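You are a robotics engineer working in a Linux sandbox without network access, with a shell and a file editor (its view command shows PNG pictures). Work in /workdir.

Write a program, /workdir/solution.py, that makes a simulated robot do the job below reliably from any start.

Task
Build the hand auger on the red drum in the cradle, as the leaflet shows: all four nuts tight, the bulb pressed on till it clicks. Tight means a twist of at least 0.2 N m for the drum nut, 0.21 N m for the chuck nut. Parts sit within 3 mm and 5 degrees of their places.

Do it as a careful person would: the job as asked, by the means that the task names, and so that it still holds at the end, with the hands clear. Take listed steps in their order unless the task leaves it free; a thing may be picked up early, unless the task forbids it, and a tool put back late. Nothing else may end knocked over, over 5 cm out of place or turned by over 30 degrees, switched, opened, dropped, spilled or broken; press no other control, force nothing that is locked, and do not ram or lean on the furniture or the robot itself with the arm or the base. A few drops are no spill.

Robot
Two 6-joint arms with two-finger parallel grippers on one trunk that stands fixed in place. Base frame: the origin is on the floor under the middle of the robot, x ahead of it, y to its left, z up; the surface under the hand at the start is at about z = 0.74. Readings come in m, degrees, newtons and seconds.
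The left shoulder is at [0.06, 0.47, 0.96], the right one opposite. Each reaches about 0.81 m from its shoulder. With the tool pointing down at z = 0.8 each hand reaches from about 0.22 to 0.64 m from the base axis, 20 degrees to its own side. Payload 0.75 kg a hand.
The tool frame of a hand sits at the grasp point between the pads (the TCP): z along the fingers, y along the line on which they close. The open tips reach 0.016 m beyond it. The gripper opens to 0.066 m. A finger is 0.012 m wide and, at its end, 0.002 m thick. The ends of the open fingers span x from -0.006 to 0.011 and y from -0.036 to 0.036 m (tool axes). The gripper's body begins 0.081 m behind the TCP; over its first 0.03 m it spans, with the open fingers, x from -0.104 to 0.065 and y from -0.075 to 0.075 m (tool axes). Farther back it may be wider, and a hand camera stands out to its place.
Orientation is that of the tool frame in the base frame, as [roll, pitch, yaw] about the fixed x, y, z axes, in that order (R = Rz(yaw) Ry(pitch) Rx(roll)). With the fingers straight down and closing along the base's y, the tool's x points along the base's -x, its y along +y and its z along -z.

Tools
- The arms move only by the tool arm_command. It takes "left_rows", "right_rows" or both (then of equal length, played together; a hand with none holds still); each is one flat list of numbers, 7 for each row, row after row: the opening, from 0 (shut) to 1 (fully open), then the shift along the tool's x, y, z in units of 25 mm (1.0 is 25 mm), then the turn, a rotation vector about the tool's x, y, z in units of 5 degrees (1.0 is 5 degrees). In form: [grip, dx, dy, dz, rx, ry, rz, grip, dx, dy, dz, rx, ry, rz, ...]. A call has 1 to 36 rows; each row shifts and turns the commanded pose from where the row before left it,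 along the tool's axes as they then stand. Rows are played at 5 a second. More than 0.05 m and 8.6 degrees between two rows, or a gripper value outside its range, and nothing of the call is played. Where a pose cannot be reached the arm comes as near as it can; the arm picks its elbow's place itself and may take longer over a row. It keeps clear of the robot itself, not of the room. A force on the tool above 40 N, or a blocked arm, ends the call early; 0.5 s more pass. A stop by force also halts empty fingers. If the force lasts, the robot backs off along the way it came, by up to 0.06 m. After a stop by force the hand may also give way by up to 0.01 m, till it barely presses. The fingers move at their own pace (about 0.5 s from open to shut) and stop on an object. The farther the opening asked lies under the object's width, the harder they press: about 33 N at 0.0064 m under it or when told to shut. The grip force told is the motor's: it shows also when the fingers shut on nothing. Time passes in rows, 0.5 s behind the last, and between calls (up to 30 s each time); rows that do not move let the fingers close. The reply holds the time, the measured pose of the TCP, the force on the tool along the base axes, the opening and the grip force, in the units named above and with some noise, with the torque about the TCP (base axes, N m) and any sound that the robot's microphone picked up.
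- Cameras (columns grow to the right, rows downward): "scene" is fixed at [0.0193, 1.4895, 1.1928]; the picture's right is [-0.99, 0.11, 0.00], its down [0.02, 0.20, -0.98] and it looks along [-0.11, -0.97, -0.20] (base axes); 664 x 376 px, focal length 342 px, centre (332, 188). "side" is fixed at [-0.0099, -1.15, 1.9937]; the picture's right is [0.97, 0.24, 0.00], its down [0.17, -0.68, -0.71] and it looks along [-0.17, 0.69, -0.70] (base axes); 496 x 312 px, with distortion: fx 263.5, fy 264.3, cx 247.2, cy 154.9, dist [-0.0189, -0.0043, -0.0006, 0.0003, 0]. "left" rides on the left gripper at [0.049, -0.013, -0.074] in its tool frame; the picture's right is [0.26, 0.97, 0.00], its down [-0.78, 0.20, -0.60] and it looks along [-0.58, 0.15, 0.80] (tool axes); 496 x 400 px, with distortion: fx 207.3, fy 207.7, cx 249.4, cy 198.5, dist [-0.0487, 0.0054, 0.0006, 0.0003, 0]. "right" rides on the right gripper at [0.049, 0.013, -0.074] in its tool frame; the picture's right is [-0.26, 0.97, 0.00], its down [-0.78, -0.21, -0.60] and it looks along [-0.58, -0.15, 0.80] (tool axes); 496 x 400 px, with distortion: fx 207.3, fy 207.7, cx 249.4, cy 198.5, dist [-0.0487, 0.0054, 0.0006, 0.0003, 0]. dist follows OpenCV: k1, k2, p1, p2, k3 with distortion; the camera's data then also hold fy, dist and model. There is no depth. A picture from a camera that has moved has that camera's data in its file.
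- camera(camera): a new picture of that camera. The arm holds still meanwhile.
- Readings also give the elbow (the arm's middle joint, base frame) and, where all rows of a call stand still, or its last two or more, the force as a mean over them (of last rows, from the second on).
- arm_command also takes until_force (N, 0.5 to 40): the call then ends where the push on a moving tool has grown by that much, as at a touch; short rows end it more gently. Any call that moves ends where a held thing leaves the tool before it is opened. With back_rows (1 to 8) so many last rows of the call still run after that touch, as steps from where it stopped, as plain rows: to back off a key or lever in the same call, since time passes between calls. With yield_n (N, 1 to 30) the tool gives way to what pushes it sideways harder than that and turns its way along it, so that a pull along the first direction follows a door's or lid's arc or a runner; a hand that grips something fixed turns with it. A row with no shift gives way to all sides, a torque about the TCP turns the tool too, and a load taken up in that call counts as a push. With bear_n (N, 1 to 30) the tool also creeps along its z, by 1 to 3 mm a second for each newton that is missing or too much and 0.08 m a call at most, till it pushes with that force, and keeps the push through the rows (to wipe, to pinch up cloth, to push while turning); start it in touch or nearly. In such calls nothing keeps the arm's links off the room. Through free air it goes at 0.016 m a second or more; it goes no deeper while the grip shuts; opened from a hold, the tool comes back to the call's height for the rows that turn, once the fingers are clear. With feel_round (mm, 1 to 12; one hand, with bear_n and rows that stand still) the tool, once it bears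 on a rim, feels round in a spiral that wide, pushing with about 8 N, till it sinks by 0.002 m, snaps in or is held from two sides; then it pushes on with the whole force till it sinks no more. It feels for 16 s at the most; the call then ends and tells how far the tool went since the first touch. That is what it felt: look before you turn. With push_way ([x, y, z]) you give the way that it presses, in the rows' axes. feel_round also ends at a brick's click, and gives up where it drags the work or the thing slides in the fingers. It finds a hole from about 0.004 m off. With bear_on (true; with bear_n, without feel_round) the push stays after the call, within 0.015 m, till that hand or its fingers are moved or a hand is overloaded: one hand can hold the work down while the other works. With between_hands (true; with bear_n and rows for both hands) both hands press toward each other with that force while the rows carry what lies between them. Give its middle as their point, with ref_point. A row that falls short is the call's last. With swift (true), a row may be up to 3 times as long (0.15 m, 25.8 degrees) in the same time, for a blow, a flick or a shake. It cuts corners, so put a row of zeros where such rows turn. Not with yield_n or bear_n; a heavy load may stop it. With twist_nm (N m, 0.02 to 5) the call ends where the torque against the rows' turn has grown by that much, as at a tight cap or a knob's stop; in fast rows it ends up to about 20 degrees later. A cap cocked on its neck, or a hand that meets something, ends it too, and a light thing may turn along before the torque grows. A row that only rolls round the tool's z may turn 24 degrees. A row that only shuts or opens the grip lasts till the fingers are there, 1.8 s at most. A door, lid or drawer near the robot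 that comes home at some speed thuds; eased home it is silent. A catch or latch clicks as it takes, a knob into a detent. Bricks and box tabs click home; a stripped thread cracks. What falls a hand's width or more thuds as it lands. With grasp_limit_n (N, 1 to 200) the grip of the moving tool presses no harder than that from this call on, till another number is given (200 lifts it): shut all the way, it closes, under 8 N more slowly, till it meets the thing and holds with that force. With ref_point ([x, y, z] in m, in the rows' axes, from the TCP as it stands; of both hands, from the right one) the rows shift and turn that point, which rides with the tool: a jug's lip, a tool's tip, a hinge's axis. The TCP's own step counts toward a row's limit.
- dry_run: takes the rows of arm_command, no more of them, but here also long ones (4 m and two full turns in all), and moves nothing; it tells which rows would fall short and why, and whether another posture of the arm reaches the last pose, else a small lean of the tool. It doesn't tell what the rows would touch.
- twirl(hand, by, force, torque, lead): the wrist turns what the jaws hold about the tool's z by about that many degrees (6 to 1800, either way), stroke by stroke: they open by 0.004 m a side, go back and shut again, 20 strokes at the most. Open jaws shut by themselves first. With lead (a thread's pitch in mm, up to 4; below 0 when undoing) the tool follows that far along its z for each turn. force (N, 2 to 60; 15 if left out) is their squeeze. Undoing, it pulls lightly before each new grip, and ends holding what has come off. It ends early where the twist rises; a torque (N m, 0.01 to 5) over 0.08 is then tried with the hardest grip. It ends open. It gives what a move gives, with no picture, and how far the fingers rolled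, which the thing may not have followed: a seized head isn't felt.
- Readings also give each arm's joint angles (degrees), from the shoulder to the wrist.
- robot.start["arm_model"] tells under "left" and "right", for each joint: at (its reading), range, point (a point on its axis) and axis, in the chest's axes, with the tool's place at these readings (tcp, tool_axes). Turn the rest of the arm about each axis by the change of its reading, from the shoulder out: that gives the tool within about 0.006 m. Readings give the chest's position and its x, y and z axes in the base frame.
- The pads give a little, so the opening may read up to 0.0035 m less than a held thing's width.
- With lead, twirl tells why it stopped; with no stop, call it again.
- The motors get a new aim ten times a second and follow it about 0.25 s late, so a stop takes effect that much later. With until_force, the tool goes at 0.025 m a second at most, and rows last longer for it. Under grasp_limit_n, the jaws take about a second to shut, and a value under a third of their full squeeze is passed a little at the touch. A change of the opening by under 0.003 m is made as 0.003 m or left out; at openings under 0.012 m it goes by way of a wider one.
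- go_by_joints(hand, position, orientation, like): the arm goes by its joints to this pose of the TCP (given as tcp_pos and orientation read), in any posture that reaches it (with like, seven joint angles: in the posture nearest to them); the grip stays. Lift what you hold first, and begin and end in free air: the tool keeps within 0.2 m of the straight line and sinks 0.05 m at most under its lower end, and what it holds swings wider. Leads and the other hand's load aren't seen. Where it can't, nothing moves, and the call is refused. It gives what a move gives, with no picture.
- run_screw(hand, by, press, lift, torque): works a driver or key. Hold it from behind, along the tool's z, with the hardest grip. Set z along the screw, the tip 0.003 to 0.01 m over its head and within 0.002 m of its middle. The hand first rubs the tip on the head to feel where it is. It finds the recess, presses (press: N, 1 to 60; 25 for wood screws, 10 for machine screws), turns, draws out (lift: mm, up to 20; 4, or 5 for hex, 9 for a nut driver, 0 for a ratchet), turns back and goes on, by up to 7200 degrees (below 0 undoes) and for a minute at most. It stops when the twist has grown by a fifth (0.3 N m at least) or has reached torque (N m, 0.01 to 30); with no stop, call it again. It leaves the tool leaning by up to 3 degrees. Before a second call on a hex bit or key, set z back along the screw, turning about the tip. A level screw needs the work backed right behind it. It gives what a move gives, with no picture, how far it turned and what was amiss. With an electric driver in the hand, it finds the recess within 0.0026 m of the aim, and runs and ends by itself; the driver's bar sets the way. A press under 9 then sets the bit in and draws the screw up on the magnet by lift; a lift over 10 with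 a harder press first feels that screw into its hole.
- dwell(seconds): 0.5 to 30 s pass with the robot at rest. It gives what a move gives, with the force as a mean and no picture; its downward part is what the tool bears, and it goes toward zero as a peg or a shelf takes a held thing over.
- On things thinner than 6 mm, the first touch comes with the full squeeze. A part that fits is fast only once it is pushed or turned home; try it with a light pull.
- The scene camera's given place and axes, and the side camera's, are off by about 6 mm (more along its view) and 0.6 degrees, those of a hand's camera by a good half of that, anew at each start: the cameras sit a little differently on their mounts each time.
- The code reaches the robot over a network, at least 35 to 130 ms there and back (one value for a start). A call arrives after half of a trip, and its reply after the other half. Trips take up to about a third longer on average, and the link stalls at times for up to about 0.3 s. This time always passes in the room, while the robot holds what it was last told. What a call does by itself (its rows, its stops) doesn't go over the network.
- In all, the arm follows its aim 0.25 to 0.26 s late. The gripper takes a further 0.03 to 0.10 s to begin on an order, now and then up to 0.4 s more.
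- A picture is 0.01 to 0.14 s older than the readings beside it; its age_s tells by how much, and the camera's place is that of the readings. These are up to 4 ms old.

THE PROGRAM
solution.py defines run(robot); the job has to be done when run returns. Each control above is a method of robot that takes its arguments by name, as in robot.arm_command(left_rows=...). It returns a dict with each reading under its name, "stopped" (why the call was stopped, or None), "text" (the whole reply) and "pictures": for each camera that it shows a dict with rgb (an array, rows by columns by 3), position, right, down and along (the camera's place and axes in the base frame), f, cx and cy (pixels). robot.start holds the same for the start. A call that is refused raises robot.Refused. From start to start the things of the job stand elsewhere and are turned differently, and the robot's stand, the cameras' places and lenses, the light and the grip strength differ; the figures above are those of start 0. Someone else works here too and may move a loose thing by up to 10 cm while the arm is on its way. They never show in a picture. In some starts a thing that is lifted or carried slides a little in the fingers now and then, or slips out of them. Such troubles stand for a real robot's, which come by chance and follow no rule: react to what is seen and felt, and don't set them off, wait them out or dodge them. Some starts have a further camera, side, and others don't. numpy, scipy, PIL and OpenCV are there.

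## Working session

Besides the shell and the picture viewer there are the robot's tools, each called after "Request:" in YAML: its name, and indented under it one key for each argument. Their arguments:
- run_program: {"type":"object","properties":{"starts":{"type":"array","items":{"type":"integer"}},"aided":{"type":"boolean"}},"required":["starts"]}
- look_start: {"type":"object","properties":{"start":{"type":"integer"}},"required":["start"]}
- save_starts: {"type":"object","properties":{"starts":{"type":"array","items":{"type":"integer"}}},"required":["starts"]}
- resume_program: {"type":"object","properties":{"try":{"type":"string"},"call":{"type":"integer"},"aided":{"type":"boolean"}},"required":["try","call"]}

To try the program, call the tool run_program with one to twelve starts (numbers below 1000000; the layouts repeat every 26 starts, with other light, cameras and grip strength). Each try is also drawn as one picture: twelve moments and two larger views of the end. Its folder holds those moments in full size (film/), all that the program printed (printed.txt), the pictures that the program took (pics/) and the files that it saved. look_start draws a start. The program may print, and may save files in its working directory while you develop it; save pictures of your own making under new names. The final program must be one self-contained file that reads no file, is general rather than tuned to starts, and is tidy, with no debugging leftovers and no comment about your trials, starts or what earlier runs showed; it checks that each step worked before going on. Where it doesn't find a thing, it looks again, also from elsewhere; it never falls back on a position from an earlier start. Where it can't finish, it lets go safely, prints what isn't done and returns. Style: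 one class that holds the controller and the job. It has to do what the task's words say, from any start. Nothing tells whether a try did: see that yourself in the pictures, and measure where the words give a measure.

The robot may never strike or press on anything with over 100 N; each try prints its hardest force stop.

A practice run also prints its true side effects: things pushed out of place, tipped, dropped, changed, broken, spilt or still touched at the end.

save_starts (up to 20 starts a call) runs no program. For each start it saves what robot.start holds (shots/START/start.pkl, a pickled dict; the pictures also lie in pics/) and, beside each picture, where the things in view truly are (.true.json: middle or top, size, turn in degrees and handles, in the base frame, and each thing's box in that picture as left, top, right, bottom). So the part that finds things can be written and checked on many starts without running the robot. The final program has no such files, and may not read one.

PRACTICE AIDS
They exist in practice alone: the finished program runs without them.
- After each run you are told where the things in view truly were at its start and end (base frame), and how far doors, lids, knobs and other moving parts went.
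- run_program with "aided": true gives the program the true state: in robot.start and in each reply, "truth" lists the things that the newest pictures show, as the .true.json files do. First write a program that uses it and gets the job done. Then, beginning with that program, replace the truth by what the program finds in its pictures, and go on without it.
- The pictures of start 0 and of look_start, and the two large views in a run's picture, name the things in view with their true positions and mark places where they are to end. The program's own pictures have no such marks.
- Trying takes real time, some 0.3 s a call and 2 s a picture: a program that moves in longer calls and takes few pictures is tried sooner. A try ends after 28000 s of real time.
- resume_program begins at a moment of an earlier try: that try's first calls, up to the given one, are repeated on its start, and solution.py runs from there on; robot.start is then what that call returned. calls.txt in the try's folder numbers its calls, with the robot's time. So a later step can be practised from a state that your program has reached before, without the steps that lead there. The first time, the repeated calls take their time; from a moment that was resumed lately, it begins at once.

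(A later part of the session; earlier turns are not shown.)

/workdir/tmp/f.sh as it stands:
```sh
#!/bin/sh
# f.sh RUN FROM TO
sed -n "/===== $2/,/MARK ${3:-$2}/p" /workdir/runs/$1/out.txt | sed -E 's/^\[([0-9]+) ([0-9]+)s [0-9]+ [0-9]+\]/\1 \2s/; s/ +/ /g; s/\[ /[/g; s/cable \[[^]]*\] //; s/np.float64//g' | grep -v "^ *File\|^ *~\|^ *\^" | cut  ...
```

Request:
run_program:
  starts: [160,161,164,166,170,172,177,180,169,174]
  aided: true

```text
start 160: the program ran to its end; ended at 2349 s after 1014 calls; force stops 0; side effects: ha grip on the floor; picture: runs/056_start160/film.png
truly, at the start (base frame, m): cable coil middle [0.582, 0.264, 0.838], turned 87.0 degrees; drum cover middle [0.404, 0.321, 0.804], turned -8.0 degrees; pistol grip middle [0.603, -0.148, 0.763], turned -153.0 degrees; cable collet middle [0.36, 0.115, 0.747], turned -37.0 degrees; drum nut middle [0.396, 0.064, 0.747], turned 136.0 degrees; drum nut middle [0.333, -0.176, 0.749], turned -163.0 degrees; drum nut middle [0.313, -0.113, 0.747], turned 128.0 degrees; chuck nut middle [0.306, -0.043, 0.758], turned 109.0 degrees; auger bulb middle [0.501, -0.148, 0.763], turned -137.0 degrees; auger parts board middle [0.4, -0.115, 0.749], turned -90.0 degrees; thick washer middle [0.407, -0.319, 0.758], turned -90.0 degrees; short sleeve middle [0.467, -0.319, 0.762], turned -90.0 degrees; thick washer middle [0.407, -0.373, 0.758], turned -90.0 degrees; auger drum middle [0.537, 0.1, 0.787], turned -90.0 degrees; short sleeve middle [0.467, -0.373, 0.762], turned -90.0 degrees; sleeve board middle [0.435, -0.4, 0.751], turned -90.0 degrees
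truly, at the end (base frame, m): cable coil middle [0.525, 0.098, 0.882], turned 68.0 degrees; drum cover middle [0.518, 0.089, 0.866], turned 148.0 degrees; pistol grip middle [0.395, 0.321, 0.016], turned 158.0 degrees; cable collet middle [0.36, 0.115, 0.747], turned -37.0 degrees; drum nut middle [0.481, 0.029, 0.814], turned -65.0 degrees; drum nut middle [0.486, 0.173, 0.814], turned 130.0 degrees; chuck nut middle [0.306, -0.043, 0.758], turned 109.0 degrees; auger bulb middle [0.501, -0.148, 0.763], turned -137.0 degrees; thumb nut middle [0.407, -0.481, 0.756], turned -90.0 degrees; thumb nut middle [0.407, -0.427, 0.756], turned -90.0 degrees; thick washer middle [0.407, -0.373, 0.758], turned -90.0 degrees; long sleeve middle [0.467, -0.481, 0.766], turned -90.0 degrees; long sleeve middle [0.467, -0.427, 0.766], turned -90.0 degrees; sleeve board middle [0.435, -0.4, 0.751], turned -90.0 degrees; thick washer middle [0.407, -0.319, 0.758], turned -90.0 degrees; short sleeve middle [0.467, -0.373, 0.762], turned -90.0 degrees
steps done 11

start 161: the program ran to its end; ended at 2227 s after 997 calls; force stops 0; side effects: none; picture: runs/056_start161/film.png
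truly, at the start (base frame, m): cable coil middle [0.529, 0.358, 0.838], turned 170.0 degrees; drum cover middle [0.33, 0.414, 0.804], turned 60.0 degrees; thrust ring middle [0.499, 0.017, 0.744], turned -148.0 degrees; pistol grip middle [0.571, 0.177, 0.763], turned 104.0 degrees; cable collet middle [0.297, 0.001, 0.747], turned 1.0 degrees; drum nut middle [0.278, 0.218, 0.747], turned 85.0 degrees; drum nut middle [0.312, 0.096, 0.747], turned -128.0 degrees; drum nut middle [0.286, -0.14, 0.747], turned 150.0 degrees; chuck nut middle [0.499, -0.168, 0.758], turned 169.0 degrees; auger bulb middle [0.384, 0.022, 0.772], turned 163.0 degrees; auger drum middle [0.437, 0.15, 0.787], turned -90.0 degrees; auger parts board middle [0.388, -0.06, 0.749], turned -94.0 degrees; short sleeve middle [0.367, -0.269, 0.762], turned -90.0 degrees; thick washer middle [0.307, -0.269, 0.758], turned -90.0 degrees; short sleeve middle [0.367, -0.323, 0.762], turned -90.0 degrees; thick washer middle [0.307, -0.323, 0.758], turned -90.0 degrees
truly, at the end (base frame, m): cable coil middle [0.425, 0.149, 0.882], turned 134.0 degrees; drum cover middle [0.438, 0.149, 0.866], turned -92.0 degrees; thrust ring middle [0.426, 0.15, 0.862], turned 180.0 degrees; pistol grip middle [0.407, 0.106, 0.889], turned -113.0 degrees; drum nut middle [0.508, 0.147, 0.814], turned -145.0 degrees; drum nut middle [0.386, 0.223, 0.814], turned 27.0 degrees; drum nut middle [0.382, 0.079, 0.814], turned -72.0 degrees; chuck nut middle [0.426, 0.15, 0.932], turned 38.0 degrees; auger bulb middle [0.425, 0.149, 0.993], turned 102.0 degrees; long sleeve middle [0.367, -0.431, 0.766], turned -90.0 degrees; thumb nut middle [0.307, -0.431, 0.756], turned -90.0 degrees; long sleeve middle [0.367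, -0.377, 0.766], turned -90.0 degrees; thumb nut middle [0.307, -0.377, 0.756], turned -90.0 degrees; thick washer middle [0.307, -0.323, 0.758], turned -90.0 degrees; short sleeve middle [0.367, -0.323, 0.762], turned -90.0 degrees; sleeve board middle [0.335, -0.35, 0.751], turned -90.0 degrees
truly, parts that move: light switch rocker turns from -7 (shut) to 7 (open) degrees: 7 at the start, 7 to 7 on the way, 7 at the end
steps done 19

start 164: the program ran to its end; ended at 1308 s after 504 calls; force stops 0; side effects: none; picture: runs/056_start164/film.png
truly, at the start (base frame, m): cable coil middle [0.567, 0.314, 0.838], turned -96.0 degrees; drum cover middle [0.339, 0.32, 0.804], turned -22.0 degrees; thrust ring middle [0.322, 0.149, 0.744], turned -170.0 degrees; pistol grip middle [0.636, 0.067, 0.763], turned -102.0 degrees; cable collet middle [0.438, -0.256, 0.748], turned 177.0 degrees; drum nut middle [0.305, -0.239, 0.747], turned -115.0 degrees; drum nut middle [0.421, -0.199, 0.756], turned 7.0 degrees; drum nut middle [0.347, 0.088, 0.747], turned -116.0 degrees; chuck nut middle [0.56, -0.065, 0.758], turned 44.0 degrees; auger bulb middle [0.642, -0.048, 0.763], turned 151.0 degrees; auger drum middle [0.488, 0.1, 0.787], turned -90.0 degrees; auger parts board middle [0.455, -0.155, 0.749], turned -85.0 degrees; thick washer middle [0.357, -0.319, 0.758], turned -90.0 degrees; thick washer middle [0.357, -0.373, 0.758], turned -90.0 degrees; short sleeve middle [0.417, -0.373, 0.762], turned -90.0 degrees; sleeve board middle [0.385, -0.4, 0.751], turned -90.0 degrees
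truly, at the end (base frame, m): cable coil middle [0.475, 0.099, 0.882], turned -123.0 degrees; drum cover middle [0.468, 0.089, 0.866], turned 148.0 degrees; thrust ring middle [0.322, 0.149, 0.744], turned -170.0 degrees; pistol grip middle [0.636, 0.067, 0.763], turned -102.0 degrees; cable collet middle [0.438, -0.256, 0.748], turned 177.0 degrees; drum nut middle [0.435, 0.172, 0.814], turned 18.0 degrees; drum nut middle [0.558, 0.097, 0.814], turned 38.0 degrees; chuck nut middle [0.56, -0.065, 0.758], turned 44.0 degrees; auger bulb middle [0.642, -0.048, 0.763], turned 151.0 degrees; auger drum middle [0.487, 0.099, 0.787], turned -92.0 degrees; leaflet middle [0.779, 0.1, 0.873], turned -90.0 degrees; thumb nut middle [0.357, -0.481, 0.756], turned -90.0 degrees; thumb nut middle [0.357, -0.427, 0.756], turned -90.0 degrees; long sleeve middle [0.417, -0.481, 0.766], turned -90.0 degrees; long sleeve middle [0.417, -0.427, 0.766], turned -90.0 degrees; thick washer middle [0.357, -0.373, 0.758], turned -90.0 degrees
truly, parts that move: light switch rocker turns from -7 (shut) to 7 (open) degrees: 7 at the start, 7 to 7 on the way, 7 at the end
steps done 9

start 166: the program ran to its end; ended at 608 s after 305 calls; force stops 30, the hardest at 40 N; side effects: none; picture: runs/056_start166/film.png
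truly, at the start (base frame, m): cable coil middle [0.579, 0.143, 0.838], turned 10.0 degrees; drum cover middle [0.363, 0.145, 0.804], turned 13.0 degrees; thrust ring middle [0.594, -0.119, 0.744], turned 150.0 degrees; pistol grip middle [0.565, -0.301, 0.763], turned -55.0 degrees; cable collet middle [0.299, -0.382, 0.748], turned -72.0 degrees; drum nut middle [0.279, -0.114, 0.747], turned 40.0 degrees; drum nut middle [0.465, -0.34, 0.747], turned 137.0 degrees; drum nut middle [0.317, -0.042, 0.747], turned -75.0 degrees; chuck nut middle [0.471, -0.281, 0.758], turned -134.0 degrees; auger bulb middle [0.356, -0.451, 0.763], turned -36.0 degrees; auger drum middle [0.488, -0.1, 0.787], turned -90.0 degrees; auger parts board middle [0.348, -0.3, 0.749], turned -76.0 degrees; thick washer middle [0.357, -0.519, 0.758], turned -90.0 degrees; short sleeve middle [0.417, -0.519, 0.762], turned -90.0 degrees; thick washer middle [0.357, -0.573, 0.758], turned -90.0 degrees; short sleeve middle [0.417, -0.573, 0.762], turned -90.0 degrees
truly, at the end (base frame, m): cable coil middle [0.625, 0.052, 0.838], turned -26.0 degrees; drum cover middle [0.363, 0.145, 0.804], turned 13.0 degrees; thrust ring middle [0.306, 0.018, 0.744], turned 167.0 degrees; pistol grip middle [0.565, -0.301, 0.763], turned -55.0 degrees; cable collet middle [0.299, -0.382, 0.748], turned -72.0 degrees; drum nut middle [0.279, -0.114, 0.747], turned 40.0 degrees; drum nut middle [0.465, -0.34, 0.747], turned 137.0 degrees; drum nut middle [0.317, -0.042, 0.747], turned -75.0 degrees; chuck nut middle [0.471, -0.281, 0.758], turned -134.0 degrees; auger bulb middle [0.356, -0.451, 0.763], turned -36.0 degrees; thick washer middle [0.357, -0.519, 0.758], turned -90.0 degrees; thick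 washer middle [0.357, -0.573, 0.758], turned -90.0 degrees; short sleeve middle [0.417, -0.519, 0.762], turned -90.0 degrees; short sleeve middle [0.417, -0.573, 0.762], turned -90.0 degrees; thumb nut middle [0.357, -0.627, 0.756], turned -90.0 degrees; sleeve board middle [0.385, -0.6, 0.751], turned -90.0 degrees
truly, parts that move: light switch rocker turns from -7 (shut) to 7 (open) degrees: 7 at the start, 7 to 7 on the way, 7 at the end
steps done 2

start 170: the program ran to its end; ended at 2355 s after 1084 calls; force stops 0; side effects: none; picture: runs/056_start170/film.png
truly, at the start (base frame, m): cable coil middle [0.631, 0.38, 0.838], turned 25.0 degrees; drum cover middle [0.444, 0.43, 0.804], turned -176.0 degrees; thrust ring middle [0.613, 0.099, 0.744], turned -115.0 degrees; pistol grip middle [0.635, -0.046, 0.763], turned 145.0 degrees; cable collet middle [0.536, -0.158, 0.747], turned -86.0 degrees; drum nut middle [0.303, -0.022, 0.747], turned -73.0 degrees; drum nut middle [0.394, 0.055, 0.756], turned 43.0 degrees; drum nut middle [0.449, -0.159, 0.747], turned 97.0 degrees; chuck nut middle [0.391, 0.185, 0.758], turned -136.0 degrees; auger bulb middle [0.662, 0.242, 0.763], turned 157.0 degrees; auger parts board middle [0.425, -0.015, 0.749], turned -77.0 degrees; thick washer middle [0.407, -0.219, 0.758], turned -90.0 degrees; auger drum middle [0.537, 0.2, 0.787], turned -90.0 degrees; short sleeve middle [0.467, -0.219, 0.762], turned -90.0 degrees; short sleeve middle [0.467, -0.273, 0.762], turned -90.0 degrees; thumb nut middle [0.407, -0.327, 0.756], turned -90.0 degrees
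truly, at the end (base frame, m): cable coil middle [0.525, 0.199, 0.882], turned 3.0 degrees; drum cover middle [0.538, 0.199, 0.866], turned -91.0 degrees; thrust ring middle [0.526, 0.2, 0.862], turned -140.0 degrees; pistol grip middle [0.506, 0.156, 0.889], turned -114.0 degrees; drum nut middle [0.608, 0.198, 0.814], turned -30.0 degrees; drum nut middle [0.485, 0.272, 0.814], turned 39.0 degrees; drum nut middle [0.482, 0.129, 0.814], turned -24.0 degrees; chuck nut middle [0.526, 0.2, 0.932], turned 49.0 degrees; auger bulb middle [0.525, 0.199, 0.993], turned -163.0 degrees; thumb nut middle [0.407, -0.381, 0.756], turned -90.0 degrees; long sleeve middle [0.467, -0.381, 0.766], turned -90.0 degrees; thumb nut middle [0.407, -0.327, 0.756], turned -90.0 degrees; long sleeve middle [0.467, -0.327, 0.766], turned -90.0 degrees; cooling fan middle [0.355, -0.65, 0.746], turned -90.0 degrees; thick washer middle [0.407, -0.273, 0.758], turned -90.0 degrees; sleeve board middle [0.435, -0.3, 0.751], turned -90.0 degrees
truly, parts that move: light switch rocker turns from -7 (shut) to 7 (open) degrees: 7 at the start, 7 to 7 on the way, 7 at the end
steps done 19

start 172: the program ran to its end; ended at 2538 s after 1160 calls; force stops 5, the hardest at 40 N; side effects: none; picture: runs/056_start172/film.png
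truly, at the start (base frame, m): cable coil middle [0.611, 0.325, 0.838], turned 0.0 degrees; drum cover middle [0.404, 0.257, 0.804], turned 173.0 degrees; thrust ring middle [0.343, 0.063, 0.744], turned 131.0 degrees; pistol grip middle [0.544, -0.124, 0.763], turned 94.0 degrees; cable collet middle [0.328, -0.145, 0.747], turned -131.0 degrees; drum nut middle [0.419, -0.148, 0.756], turned 64.0 degrees; drum nut middle [0.385, -0.295, 0.747], turned 175.0 degrees; drum nut middle [0.583, -0.243, 0.747], turned -1.0 degrees; chuck nut middle [0.42, 0.034, 0.758], turned -75.0 degrees; auger bulb middle [0.384, 0.13, 0.763], turned 166.0 degrees; auger drum middle [0.537, 0.05, 0.787], turned -90.0 degrees; auger parts board middle [0.407, -0.167, 0.749], turned -91.0 degrees; thick washer middle [0.407, -0.369, 0.758], turned -90.0 degrees
truly, at the end (base frame, m): cable coil middle [0.526, 0.049, 0.882], turned -83.0 degrees; drum cover middle [0.519, 0.061, 0.866], turned 28.0 degrees; thrust ring middle [0.525, 0.049, 0.862], turned 13.0 degrees; pistol grip middle [0.507, 0.005, 0.889], turned -112.0 degrees; drum nut middle [0.481, -0.021, 0.814], turned -167.0 degrees; drum nut middle [0.608, 0.047, 0.814], turned -91.0 degrees; drum nut middle [0.486, 0.123, 0.814], turned -87.0 degrees; chuck nut middle [0.525, 0.05, 0.932], turned 157.0 degrees; auger bulb middle [0.526, 0.049, 0.993], turned 50.0 degrees; thumb nut middle [0.407, -0.477, 0.756], turned -90.0 degrees; thick washer middle [0.407, -0.423, 0.758], turned -90.0 degrees; thumb nut middle [0.407, -0.531, 0.756], turned -90.0 degrees; thick washer middle [0.407, -0.369, 0.758], turned -90.0 degrees; long sleeve middle [0.467, -0.477, 0.766], turned -90.0 degrees; long sleeve middle [0.467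, -0.531, 0.766], turned -90.0 degrees; sleeve board middle [0.435, -0.45, 0.751], turned -90.0 degrees
truly, parts that move: light switch rocker turns from -7 (shut) to 7 (open) degrees: 7 at the start, 7 to 7 on the way, 7 at the end
steps done 19

start 177: the program ran to its end; ended at 2494 s after 1160 calls; force stops 0; side effects: none; picture: runs/056_start177/film.png
truly, at the start (base frame, m): cable coil middle [0.578, 0.294, 0.838], turned -97.0 degrees; drum cover middle [0.359, 0.271, 0.804], turned -96.0 degrees; thrust ring middle [0.553, 0.154, 0.744], turned -106.0 degrees; pistol grip middle [0.616, -0.114, 0.763], turned -157.0 degrees; cable collet middle [0.493, -0.239, 0.747], turned 17.0 degrees; drum nut middle [0.503, -0.132, 0.747], turned -151.0 degrees; drum nut middle [0.379, 0.039, 0.747], turned 24.0 degrees; drum nut middle [0.366, -0.025, 0.747], turned 68.0 degrees; chuck nut middle [0.335, -0.303, 0.758], turned 49.0 degrees; auger bulb middle [0.31, -0.117, 0.763], turned -45.0 degrees; auger parts board middle [0.4, -0.165, 0.749], turned -90.0 degrees; auger drum middle [0.537, 0.05, 0.787], turned -90.0 degrees; thick washer middle [0.407, -0.369, 0.758], turned -90.0 degrees; short sleeve middle [0.467, -0.369, 0.762], turned -90.0 degrees; thick washer middle [0.407, -0.423, 0.758], turned -90.0 degrees; short sleeve middle [0.467, -0.423, 0.762], turned -90.0 degrees
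truly, at the end (base frame, m): cable coil middle [0.525, 0.048, 0.882], turned -59.0 degrees; drum cover middle [0.518, 0.06, 0.866], turned 28.0 degrees; pistol grip middle [0.505, 0.006, 0.889], turned -114.0 degrees; drum nut middle [0.608, 0.047, 0.814], turned -27.0 degrees; chuck nut middle [0.524, 0.049, 0.932], turned -149.0 degrees; auger bulb middle [0.525, 0.048, 0.993], turned 107.0 degrees; thumb nut middle [0.407, -0.477, 0.756], turned -90.0 degrees; thick washer middle [0.407, -0.423, 0.758], turned -90.0 degrees; thumb nut middle [0.407, -0.531, 0.756], turned -90.0 degrees; thick washer middle [0.407, -0.369, 0.758], turned -90.0 degrees; long sleeve middle [0.467, -0.477, 0.766], turned -90.0 degrees; sleeve board middle [0.435, -0.45, 0.751], turned -90.0 degrees; long sleeve middle [0.467, -0.531, 0.766], turned -90.0 degrees; short sleeve middle [0.467, -0.423, 0.762], turned -90.0 degrees; short sleeve middle [0.467, -0.369, 0.762], turned -90.0 degrees; end shield middle [0.61, -0.525, 0.803], turned -90.0 degrees
steps done 19

start 180: the program ran to its end; ended at 2303 s after 1142 calls; force stops 0; side effects: none; picture: runs/056_start180/film.png
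truly, at the start (base frame, m): cable coil middle [0.554, 0.212, 0.838], turned 31.0 degrees; drum cover middle [0.343, 0.231, 0.804], turned 114.0 degrees; thrust ring middle [0.35, 0.061, 0.744], turned 50.0 degrees; pistol grip middle [0.482, -0.181, 0.763], turned 84.0 degrees; cable collet middle [0.461, -0.323, 0.747], turned 174.0 degrees; drum nut middle [0.359, -0.227, 0.756], turned 77.0 degrees; drum nut middle [0.616, -0.074, 0.747], turned 90.0 degrees; drum nut middle [0.345, -0.342, 0.747], turned -14.0 degrees; chuck nut middle [0.286, -0.04, 0.758], turned 92.0 degrees; auger bulb middle [0.365, -0.069, 0.763], turned 30.0 degrees; auger drum middle [0.488, 0.0, 0.787], turned -90.0 degrees; auger parts board middle [0.35, -0.215, 0.749], turned -90.0 degrees
truly, at the end (base frame, m): cable coil middle [0.474, -0.002, 0.882], turned 2.0 degrees; drum cover middle [0.487, -0.001, 0.866], turned -92.0 degrees; thrust ring middle [0.474, 0.0, 0.862], turned -27.0 degrees; pistol grip middle [0.455, -0.044, 0.889], turned -114.0 degrees; drum nut middle [0.431, -0.071, 0.814], turned -109.0 degrees; drum nut middle [0.558, -0.003, 0.814], turned 67.0 degrees; drum nut middle [0.436, 0.072, 0.814], turned 70.0 degrees; chuck nut middle [0.474, -0.001, 0.932], turned 162.0 degrees; auger bulb middle [0.474, -0.002, 0.993], turned 126.0 degrees; thick washer middle [0.357, -0.473, 0.758], turned -90.0 degrees; thick washer middle [0.357, -0.419, 0.758], turned -90.0 degrees; thumb nut middle [0.357, -0.527, 0.756], turned -90.0 degrees; short sleeve middle [0.417, -0.473, 0.762], turned -90.0 degrees; long sleeve middle [0.417, -0.527, 0.766], turned -90.0 degrees; short sleeve middle [0.417, -0.419, 0.762], turned -90.0 degrees; sleeve board middle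 [0.385, -0.5, 0.751], turned -90.0 degrees
steps done 19

start 169: the program ran to its end; ended at 2284 s after 1107 calls; force stops 0; side effects: none; picture: runs/056_start169/film.png
truly, at the start (base frame, m): cable coil middle [0.579, 0.308, 0.838], turned 152.0 degrees; drum cover middle [0.357, 0.276, 0.804], turned -175.0 degrees; thrust ring middle [0.303, 0.036, 0.744], turned -62.0 degrees; pistol grip middle [0.623, -0.241, 0.763], turned 163.0 degrees; cable collet middle [0.369, 0.023, 0.747], turned 172.0 degrees; drum nut middle [0.464, -0.152, 0.756], turned -167.0 degrees; drum nut middle [0.498, -0.315, 0.747], turned -84.0 degrees; drum nut middle [0.602, -0.102, 0.747], turned 47.0 degrees; chuck nut middle [0.291, -0.266, 0.758], turned -160.0 degrees; auger bulb middle [0.307, -0.178, 0.763], turned -119.0 degrees; auger drum middle [0.488, 0.05, 0.787], turned -90.0 degrees; auger parts board middle [0.41, -0.172, 0.749], turned -87.0 degrees; thick washer middle [0.357, -0.369, 0.758], turned -90.0 degrees; short sleeve middle [0.417, -0.369, 0.762], turned -90.0 degrees; thick washer middle [0.357, -0.423, 0.758], turned -90.0 degrees
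truly, at the end (base frame, m): cable coil middle [0.475, 0.049, 0.882], turned 121.0 degrees; drum cover middle [0.487, 0.049, 0.866], turned -91.0 degrees; thrust ring middle [0.475, 0.049, 0.862], turned 172.0 degrees; pistol grip middle [0.457, 0.005, 0.889], turned -111.0 degrees; drum nut middle [0.558, 0.047, 0.814], turned 70.0 degrees; drum nut middle [0.431, -0.021, 0.814], turned 49.0 degrees; chuck nut middle [0.475, 0.049, 0.932], turned 22.0 degrees; auger bulb middle [0.475, 0.049, 0.993], turned 19.0 degrees; thumb nut middle [0.357, -0.477, 0.756], turned -90.0 degrees; thick washer middle [0.357, -0.423, 0.758], turned -90.0 degrees; thumb nut middle [0.357, -0.531, 0.756], turned -90.0 degrees; long sleeve middle [0.417, -0.477, 0.766], turned -90.0 degrees; long sleeve middle [0.417, -0.531, 0.766], turned -90.0 degrees; thick washer middle [0.357, -0.369, 0.758], turned -90.0 degrees; short sleeve middle [0.417, -0.423, 0.762], turned -90.0 degrees; sleeve board middle [0.385, -0.45, 0.751], turned -90.0 degrees
steps done 19

start 174: the program ran to its end; ended at 2762 s after 1315 calls; force stops 0; side effects: none; picture: runs/056_start174/film.png
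truly, at the start (base frame, m): cable coil middle [0.563, 0.362, 0.838], turned 3.0 degrees; drum cover middle [0.373, 0.396, 0.804], turned 12.0 degrees; thrust ring middle [0.339, 0.218, 0.744], turned 156.0 degrees; pistol grip middle [0.613, 0.206, 0.763], turned 93.0 degrees; cable collet middle [0.567, -0.027, 0.747], turned 127.0 degrees; drum nut middle [0.278, 0.06, 0.747], turned 45.0 degrees; drum nut middle [0.353, -0.194, 0.747], turned 109.0 degrees; drum nut middle [0.448, 0.0, 0.747], turned -61.0 degrees; chuck nut middle [0.519, 0.011, 0.758], turned 9.0 degrees; auger bulb middle [0.27, -0.088, 0.763], turned -152.0 degrees; auger parts board middle [0.35, -0.065, 0.749], turned -90.0 degrees; thick washer middle [0.357, -0.269, 0.758], turned -90.0 degrees; short sleeve middle [0.417, -0.269, 0.762], turned -90.0 degrees; thick washer middle [0.357, -0.323, 0.758], turned -90.0 degrees; short sleeve middle [0.417, -0.323, 0.762], turned -90.0 degrees; auger drum middle [0.488, 0.15, 0.787], turned -90.0 degrees
truly, at the end (base frame, m): cable coil middle [0.475, 0.149, 0.882], turned -27.0 degrees; drum cover middle [0.469, 0.139, 0.866], turned 149.0 degrees; thrust ring middle [0.475, 0.149, 0.862], turned -28.0 degrees; pistol grip middle [0.457, 0.105, 0.889], turned -112.0 degrees; drum nut middle [0.558, 0.148, 0.814], turned 114.0 degrees; drum nut middle [0.435, 0.222, 0.814], turned 54.0 degrees; drum nut middle [0.432, 0.079, 0.814], turned -146.0 degrees; chuck nut middle [0.476, 0.149, 0.932], turned -89.0 degrees; auger bulb middle [0.475, 0.149, 0.993], turned -38.0 degrees; thumb nut middle [0.357, -0.431, 0.756], turned -90.0 degrees; long sleeve middle [0.417, -0.431, 0.766], turned -90.0 degrees; thumb nut middle [0.357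, -0.377, 0.756], turned -90.0 degrees; long sleeve middle [0.417, -0.377, 0.766], turned -90.0 degrees; thick washer middle [0.357, -0.323, 0.758], turned -90.0 degrees; sleeve board middle [0.385, -0.35, 0.751], turned -90.0 degrees; short sleeve middle [0.417, -0.323, 0.762], turned -90.0 degrees
steps done 19
```

```bash
cd /workdir; sh tmp/f.sh 056_start166 01 03 200 | head -70; echo; sh tmp/f.sh 056_start164 09 10 200 | head -60
```

```text
100 207s ===== 01gather
105 250s find ring moved [-1. 1. 2.] 0.88 e[-1. 7. 1.]
105 250s plan ring [593. -112. 741.] right cost 5.8 hold 0 tilt 45 az 90 ('via', array([300., 20., 740.]), array([0., 0., 1.]))
107 258s confirm True [-0.1 1.5 -0.5] [0.78] e[-1. 9. 0.]
109 260s confirm True [-0.1 -0.1 0.2] [0.83 0.87] e[-1. 9. 0.]
114 265s grasp 0.3 0.86 open 0.0406 33.1 lean [1. -0.1] e[-1. 9. 0.]
117 278s grasp 0.8 0.85 open 0.0406 33.1 lean [-0.7 1. ] e[-3. 6. 2.]
117 278s bring az -255 q [51. 39. 97. 69. 37. -107.] turned 15
121 286s lower [-0.2 -0.5 -0.4] -> [-2.9 -3.9 -8.4] foot z -62.4 F [-6.9, -7.4, 10.7]
124 290s MARK 01
124 290s ===== 02seat_coil coil
129 306s find coil moved [-2. 0. 4.] 0.6 e[-7. 8. -1.]
129 306s plan coil [542. 89. 739.] left cost 10.04 hold 0 tilt 71 az -15 direct
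131 312s confirm True [-0.4 0.4 0.1] [0.75] e[-7. 8. -1.]
133 314s confirm True [1.5 -0.8 -0.9] [0.43 0.9 ] e[-6. 8. -2.]
138 320s grasp 0.4 0.86 open 0.0056 33.3 lean [-1.2 1.1] e[-6. 8. -0.]
140 326s grasp 0.2 0.89 open 0.0056 33.1 lean [-0.3 0. ] e[-3. 8. 1.]
140 326s bring az -29 q [-63. 39. 62. 69. 30. -82.] turned -15
142 327s grasp 0.1 0.87 open 0.0056 33.0 lean [0.4 -0. ] e[-3. 8. 0.]
147 334s lower [-0.5 -0.3 -0.5] -> [-3.1 2.2 -17.6] foot z -5.4 F [-1.6, 4.3, 2.8]
149 336s grasp 0.1 0.95 open 0.0056 33.0 lean [0.7 -0.9] e[-2. 8. 2.]
156 345s lower [-1. 0.1 0.6] -> [-0.6 3. -19. ] foot z -4.1 F [2.2, -5.9, -1.9]
158 346s grasp 0.1 0.93 open 0.0056 32.6 lean [0.6 -0.4] e[-2. 8. 2.]
162 352s lower [0.2 0.4 -0.7] -> [-1.7 1.2 -21. ] foot z -2.0 F [3.3, -6.4, -3.0]
164 354s grasp 0.1 0.93 open 0.0056 33.1 lean [0.5 -0.2] e[-2. 8. 1.]
167 358s lower [-0.5 -0.4 -0.4] -> [-2.6 1.2 -28. ] foot z 4.9 F [4.9, -11.1, -4.9]
169 359s grasp 0.1 0.96 open 0.0056 33.3 lean [-0.1 0.1] e[-3. 8. 0.]
173 365s lower [0.5 -0.3 -0.6] -> [-0.3 1.2 -17.6] foot z -5.4 F [4.9, -10.6, -4.7]
173 365s TROUBLE the coil does not go into the drum ['seat_coil']
173 365s recover ['coil', None]
 [174] stopped: stopped in row 7 (left hand): the arm was blocked; the commanded pose is now the measured one
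 [175] stopped: stopped in row 8 (left hand): the force on the tool passed its limit at 40 N (the readings are from 
 [176] stopped: stopped in row 7 (left hand): the force on the tool passed its limit at 40 N (the readings are from 
 [177] stopped: stopped in row 10 (left hand): the force on the tool passed its limit at 40 N (the readings are from
 [178] stopped: stopped in row 11 (left hand): the force on the tool passed its limit at 40 N (the readings are from
 [179] stopped: stopped in row 11 (left hand): the force on the tool passed its limit at 40 N (the readings are from
 [180] stopped: stopped in row 6 (left hand): the force on the tool passed its limit at 40 N (the readings are from 
 [181] stopped: stopped in row 7 (left hand): the force on the tool passed its limit at 40 N (the readings are from 
 [182] stopped: stopped in row 8 (left hand): the force on the tool passed its limit at 40 N (the readings are from 
 [183] stopped: stopped in row 7 (left hand): the force on the tool passed its limit at 40 N (the readings are from 
 [184] stopped: stopped in row 8 (left hand): the force on the tool passed its limit at 40 N (the readings are from 
 [185] stopped: stopped in row 11 (left hand): the force on the tool passed its limit at 40 N (the readings are from
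 [186] stopped: stopped in row 6 (left hand): the force on the tool passed its limit at 40 N (the readings are from 
186 394s recover the arm does not get where it should ['coil', None]
 [187] stopped: stopped in row 8 (left hand): the force on the tool passed its limit at 40 N (the readings are from 
 [188] stopped: stopped in row 7 (left hand): the force on the tool passed its limit at 40 N (the readings are from 
 [189] stopped: stopped in row 9 (left hand): the force on the tool passed its limit at 40 N (the readings are from 
 [190] stopped: stopped in row 9 (left hand): the force on the tool passed its limit at 40 N (the readings are from 
 [191] stopped: stopped in row 9 (left hand): the force on the tool passed its limit at 40 N (the readings are from 
 [192] stopped: stopped in row 10 (left hand): the force on the tool passed its limit at 40 N (the readings are from
196 417s lower [0.5 -0.3 -0.6] -> [-2.3 0.9 -30. ] foot z -44.0 F [-1.7, 0.2, 4.7]
197 419s lower [0.5 -0.3 -0.6] -> [-1.9 0.8 -30.1] foot z -43.6 F [4.2, -5.1, 6.1]
198 421s lower [0.5 -0.3 -0.6] -> [-2.4 1.1 -30.2] foot z -43.9 F [2.4, -2.6, 5.3]
206 438s find coil moved [44. -21. 1.] 0.6 e[-8. 10. -1.]
206 438s plan coil [587. 67. 739.] left cost 14.1 hold 0 tilt 70 az -15 direct
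208 446s confirm True [-0.1 -0.7 0.8] [0.81] e[-8. 9. -0.]
210 448s confirm True [1.9 -0.9 -0.8] [0.22 0.93] e[-6. 8. -1.]
 [213] stopped: stopped in row 7 (left hand): the arm was blocked; the commanded pose is now the measured one
214 453s grasp 0.8 0.97 open 0.0056 32.9 lean [1.6 -0.5] e[-7. 8. 1.]
 [215] stopped: stopped in row 8 (left hand): the arm was blocked; the commanded pose is now the measured one
 [216] stopped: stopped in row 11 (left hand): the arm was blocked; the commanded pose is now the measured one
 [217] stopped: stopped in row 13 (left hand): the arm was blocked; the commanded pose is now the measured one
219 468s grasp 0.3 0.9 open 0.0053 33.4 lean [-0.6 0.2] e[-6. 10. 3.] tilt4
219 468s bring az -30 q [-63. 40. 62. 70. 30. -82.] turned -15
221 470s grasp 0.2 0.89 open 0.0053 33.0 lean [-0.9 0.5] e[-7. 10. 5.] tilt4
227 477s lower [-0.6 0. -0.9] -> [-2.5 2.1 -18.6] foot z -4.4 F [0.8, -0.7, 3.2]
229 479s grasp 0.1 0.95 open 0.0056 32.7 lean [0.6 -0.7] e[-7. 10. 3.]
235 486s lower [0.6 -1.9 4.4] -> [-2.6 1.9 -20.6] foot z -2.4 F [4.1, -9.9, -4.3]
237 487s grasp 0.1 0.92 open 0.0056 32.8 lean [0.4 -0.2] e[-6. 9. 3.]
242 494s lower [-0.2 -0.2 0.2] -> [-1.6 0.3 -24.4] foot z 1.4 F [4.7, -11.2, -5.7]

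504 1308s ===== 09fasten_nut nut
504 1308s plan pinch 1.23 left 25 [-57. -84.] lean 0
504 1308s plan pinch 1.01 left 0 [-6. -33.] lean 0
504 1308s TROUBLE arange: cannot compute length ['fasten_nut', 'tighten_nut', 'travel', 'route']
504 1308s recover [None, None]
504 1308s recover cannot convert float NaN to integer [None, None]
Stopped: cannot convert float NaN to integer. Not done: tighten drum nut 2; tighten drum nut 3; put the thrust ring on; put the pistol grip on; point the pistol grip as in the leaflet; put the collet 
504 1308s recover [None, None]
The hands are not clear yet: cannot convert float NaN to integer.
504 1308s recover [None, None]
The hands are not clear yet: cannot convert float NaN to integer.
504 1308s end MB 486
```

```bash
cd /workdir; grep -n "locate" runs/056_start160/out.txt | cut -c1-330;  sh tmp/f.sh 056_start160 11 12 220 | grep -v locate | head -70
```

```text
3:[62 99s 232 44] locate 12 coil 0.61 e[ 6. -6.  1.] | cover 0.92 e[ 6. -7.  1.] | nut 0.80 e[ 5. -5.  0.] | nut 0.70 e[ 3. -5. -0.] | nut 0.61 e[ 3. -4.  2.] tilt15 | ring 0.30 NONE | grip 0.65 e[ 2. -6.  1.] | collet 0.69 e[ 6. -5.  1.] | chuck 0.60 e[ 5. -5. -3.] | bulb 0.76 e[ 4. -6.  1.]
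4:[92 202s 551 108] locate 12 coil 0.62 e[ 5. -3. -0.] | cover 0.91 e[ 5. -6. -0.] | nut 0.82 e[ 5. -4. -0.] | nut 0.80 e[ 3. -4. -0.] | nut 0.65 e[ 3. -3.  4.] tilt15 | ring 0.39 NONE | grip 0.68 e[ 2. -5.  1.] | collet 0.72 e[ 6. -4. -1.] | chuck 0.53 e[ 5. -3. -2.] | bulb 0.74 e[ 5. -5.  2.]
5:[128 281s 848 183] locate 28 coil 0.63 e[ 5. -4.  0.] | cover 0.90 e[ 5. -6.  0.] | nut 0.89 e[ 5. -4. -2.] | nut 0.81 e[ 4. -4.  0.] | nut 0.73 e[ 3. -3.  5.] tilt15 | ring 0.56 e[ 2. -6.  2.] | grip 0.64 e[ 3. -6.  0.] | collet 0.72 e[ 6. -4. -1.] | chuck 0.71 e[ 5. -3. -1.] | bulb 0.80 e[ 3. -5.  2.]
157:[759 1754s 2848 308] locate 12 ring 0.41 e[ 150. -255.    1.] | grip 0.26 NONE | collet 0.75 e[ 6. -4. -2.] | chuck 0.63 e[ 4. -3.  0.] | bulb 0.78 e[ 4. -5.  0.]
158:[795 1822s 2920 337] locate 28 ring 0.57 e[  3. -10.   6.] | grip 0.16 NONE | collet 0.75 e[ 6. -4. -1.] | chuck 0.68 e[ 5. -3. -1.] | bulb 0.79 e[ 3. -5.  0.]
159:[821 1883s 2992 371] locate 40 ring 0.57 e[  3. -10.   6.] | grip 0.17 NONE | collet 0.74 e[ 6. -4. -1.] | chuck 0.69 e[ 5. -3. -1.] | bulb 0.79 e[ 3. -5.  1.]
165:[854 1963s 3067 399] locate 12 ring 0.31 NONE | grip 0.20 NONE | collet 0.74 e[ 6. -4. -1.] | chuck 0.62 e[ 5. -3.  0.] | bulb 0.79 e[ 3. -5.  1.]
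166:[890 2032s 3144 433] locate 28 ring 0.53 e[  3. -11.   5.] | grip 0.22 NONE | collet 0.73 e[ 6. -4. -1.] | chuck 0.70 e[ 5. -3. -0.] | bulb 0.78 e[ 3. -5.  1.]
167:[916 2095s 3219 474] locate 40 ring 0.53 e[  3. -11.   5.] | grip 0.22 NONE | collet 0.72 e[ 6. -4. -1.] | chuck 0.69 e[ 4. -3.  0.] | bulb 0.78 e[ 3. -5.  1.]
173:[949 2178s 3296 507] locate 12 ring 0.40 NONE | grip 0.28 NONE | collet 0.76 e[ 6. -4. -1.] | chuck 0.62 e[ 5. -3. -0.] | bulb 0.81 e[ 3. -4. -0.]
174:[985 2249s 3380 549] locate 28 ring 0.53 e[  4. -11.   5.] | grip 0.20 NONE | collet 0.73 e[ 6. -4. -0.] | chuck 0.68 e[ 5. -3. -1.] | bulb 0.82 e[ 3. -5.  2.]
175:[1011 2314s 3465 599] locate 40 ring 0.53 e[  4. -11.   5.] | grip 0.12 NONE | collet 0.77 e[ 6. -4. -2.] | chuck 0.67 e[ 5. -3.  0.] | bulb 0.84 e[ 2. -5.  2.]
701 1632s ===== 11slide_on ring
707 1651s find ring moved [0. -0. -0.] 0.65 e[3. -6. 2.]
707 1651s plan ring [607. 90. 742.] left cost inf hold 0 tilt -45 az 0 direct
707 1651s plan rake 1.02 7 [606.8 -55.8 743. ] [90, 90] end [606.8 139.7 742. ]
711 1665s find grip moved [-5. 0. 2.] 0.64 e[-2. -5. 2.]
711 1665s plan grip [644. -132. 742.] right cost 6.91 hold 0 tilt 35 az 42 ('via', array([340., 40., 740.]), array([0., 0., 1.]))
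713 1675s confirm True [3.7 2.5 -2.9] [0.86] e[2. -3. -1.]
715 1677s confirm True [-0.4 -0.3 0.5] [0.8 0.76] e[2. -3. -0.]
719 1682s grasp 0.4 0.72 open 0.038 32.5 lean [0.5 -0.2] e[2. -2. 1.] yaw -153 -153.0
722 1692s grasp 1.3 0.64 open 0.038 33.0 lean [-0.4 -0.2] e[4. -2. 3.] yaw 150 150.0
722 1692s bring az -16 q [73. 57. 52. -37. 74. 98.] turned 0
726 1701s lower [0.4 0.2 -0.4] -> [-2.1 -2.5 -8.4] foot z -61.8 F [-4.1, -10.9, 9.0]
 [728] heard: thud, thud
821 1883s TROUBLE the grip is not to be seen ['slide_on', 'present', 'fetch', 'rake_out', 'fetch', 'find', 'find']
821 1883s recover [None, None]
828 1924s find ring moved [-1. 7. -5.] 0.68 e[2. -4. 0.]
828 1924s plan ring [606. 92. 740.] left cost inf hold 0 tilt -45 az 0 direct
828 1924s plan rake 1.31 7 [606.1 -53.3 741.5] [90, 90] end [606.1 142.2 740.5]
916 2095s TROUBLE the grip is not to be seen ['slide_on', 'present', 'fetch', 'rake_out', 'fetch', 'find', 'find']
916 2095s recover [None, None]
923 2136s find ring moved [-2. 6. -3.] 0.68 e[1. -6. 2.]
923 2136s plan ring [605. 90. 742.] left cost inf hold 0 tilt -45 az 0 direct
923 2136s plan rake 1.17 7 [605.4 -55. 742.6] [90, 90] end [605.4 140.5 741.6]
1011 2314s TROUBLE the grip is not to be seen ['slide_on', 'present', 'fetch', 'rake_out', 'fetch', 'find', 'find']
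Stopped: the grip is not to be seen. Not done: put the thrust ring on; put the pistol grip on; point the pistol grip as in the leaflet; put the collet on; put the chuck nut on; tighten the chuck nut; press the bulb on; c
1011 2314s recover [None, None]
1014 2348s end MB 520
```

```bash
cd /workdir; ls; ls dev tmp | head -100; wc -l dev/*.py
```

```text
dev
old
pics
runs
shots
solution.py
start0
tmp
dev:
__pycache__
base.py
dbg.py
e1.py
e10.py
e11.py
e12.py
e13.py
e14.py
e15.py
e16.py
e2.py
e3.py
e4.py
e5.py
e6.py
e7.py
e8.py
e9.py
full.py
geo.py
hand.py
harness.py
harness_old.py
job_0.py
job_1.py
job_2.py
job_3.py
job_4.py
job_5.py
kin.py
lib.py
mk.sh
scan.py
shapefit.py
shapes.py
sight.py
space.py
t1.py

tmp:
A.npy
a.png
a.py
a.txt
a1.py
a2.py
a3.py
a4.py
a5.py
all.txt
b.png
b.txt
bf.py
bv.py
bv2.py
c10.py
c11.py
c12.py
c13.py
c14.py
c8.py
c9.py
cand0.pkl
cand1.pkl
cand10.pkl
cand11.pkl
cand12.pkl
cand13.pkl
cand14.pkl
cand15.pkl
cand16.pkl
cand17.pkl
cand18.pkl
cand19.pkl
cand2.pkl
cand20.pkl
cand21.pkl
cand22.pkl
cand23.pkl
cand24.pkl
cand25.pkl
cand3.pkl
cand4.pkl
cand5.pkl
cand6.pkl
cand7.pkl
cand8.pkl
cand9.pkl
ch.py
cr.py
cr2.py
crop.py
crops.py
d1.py
d2.py
d3.py
d4.py
dbg1.py
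    74 dev/base.py
    34 dev/dbg.py
    27 dev/e1.py
    17 dev/e10.py
    18 dev/e11.py
     8 dev/e12.py
    26 dev/e13.py
    54 dev/e14.py
     2 dev/e15.py
    24 dev/e16.py
    18 dev/e2.py
    16 dev/e3.py
    15 dev/e4.py
    20 dev/e5.py
    29 dev/e6.py
     9 dev/e7.py
    21 dev/e8.py
    20 dev/e9.py
  2262 dev/full.py
   326 dev/geo.py
   100 dev/hand.py
   127 dev/harness.py
   211 dev/harness_old.py
   341 dev/job_0.py
   305 dev/job_1.py
   274 dev/job_2.py
   194 dev/job_3.py
   126 dev/job_4.py
    77 dev/job_5.py
    85 dev/kin.py
   945 dev/lib.py
   245 dev/scan.py
    45 dev/shapefit.py
   125 dev/shapes.py
    29 dev/sight.py
    35 dev/space.py
    59 dev/t1.py
  6343 total
```

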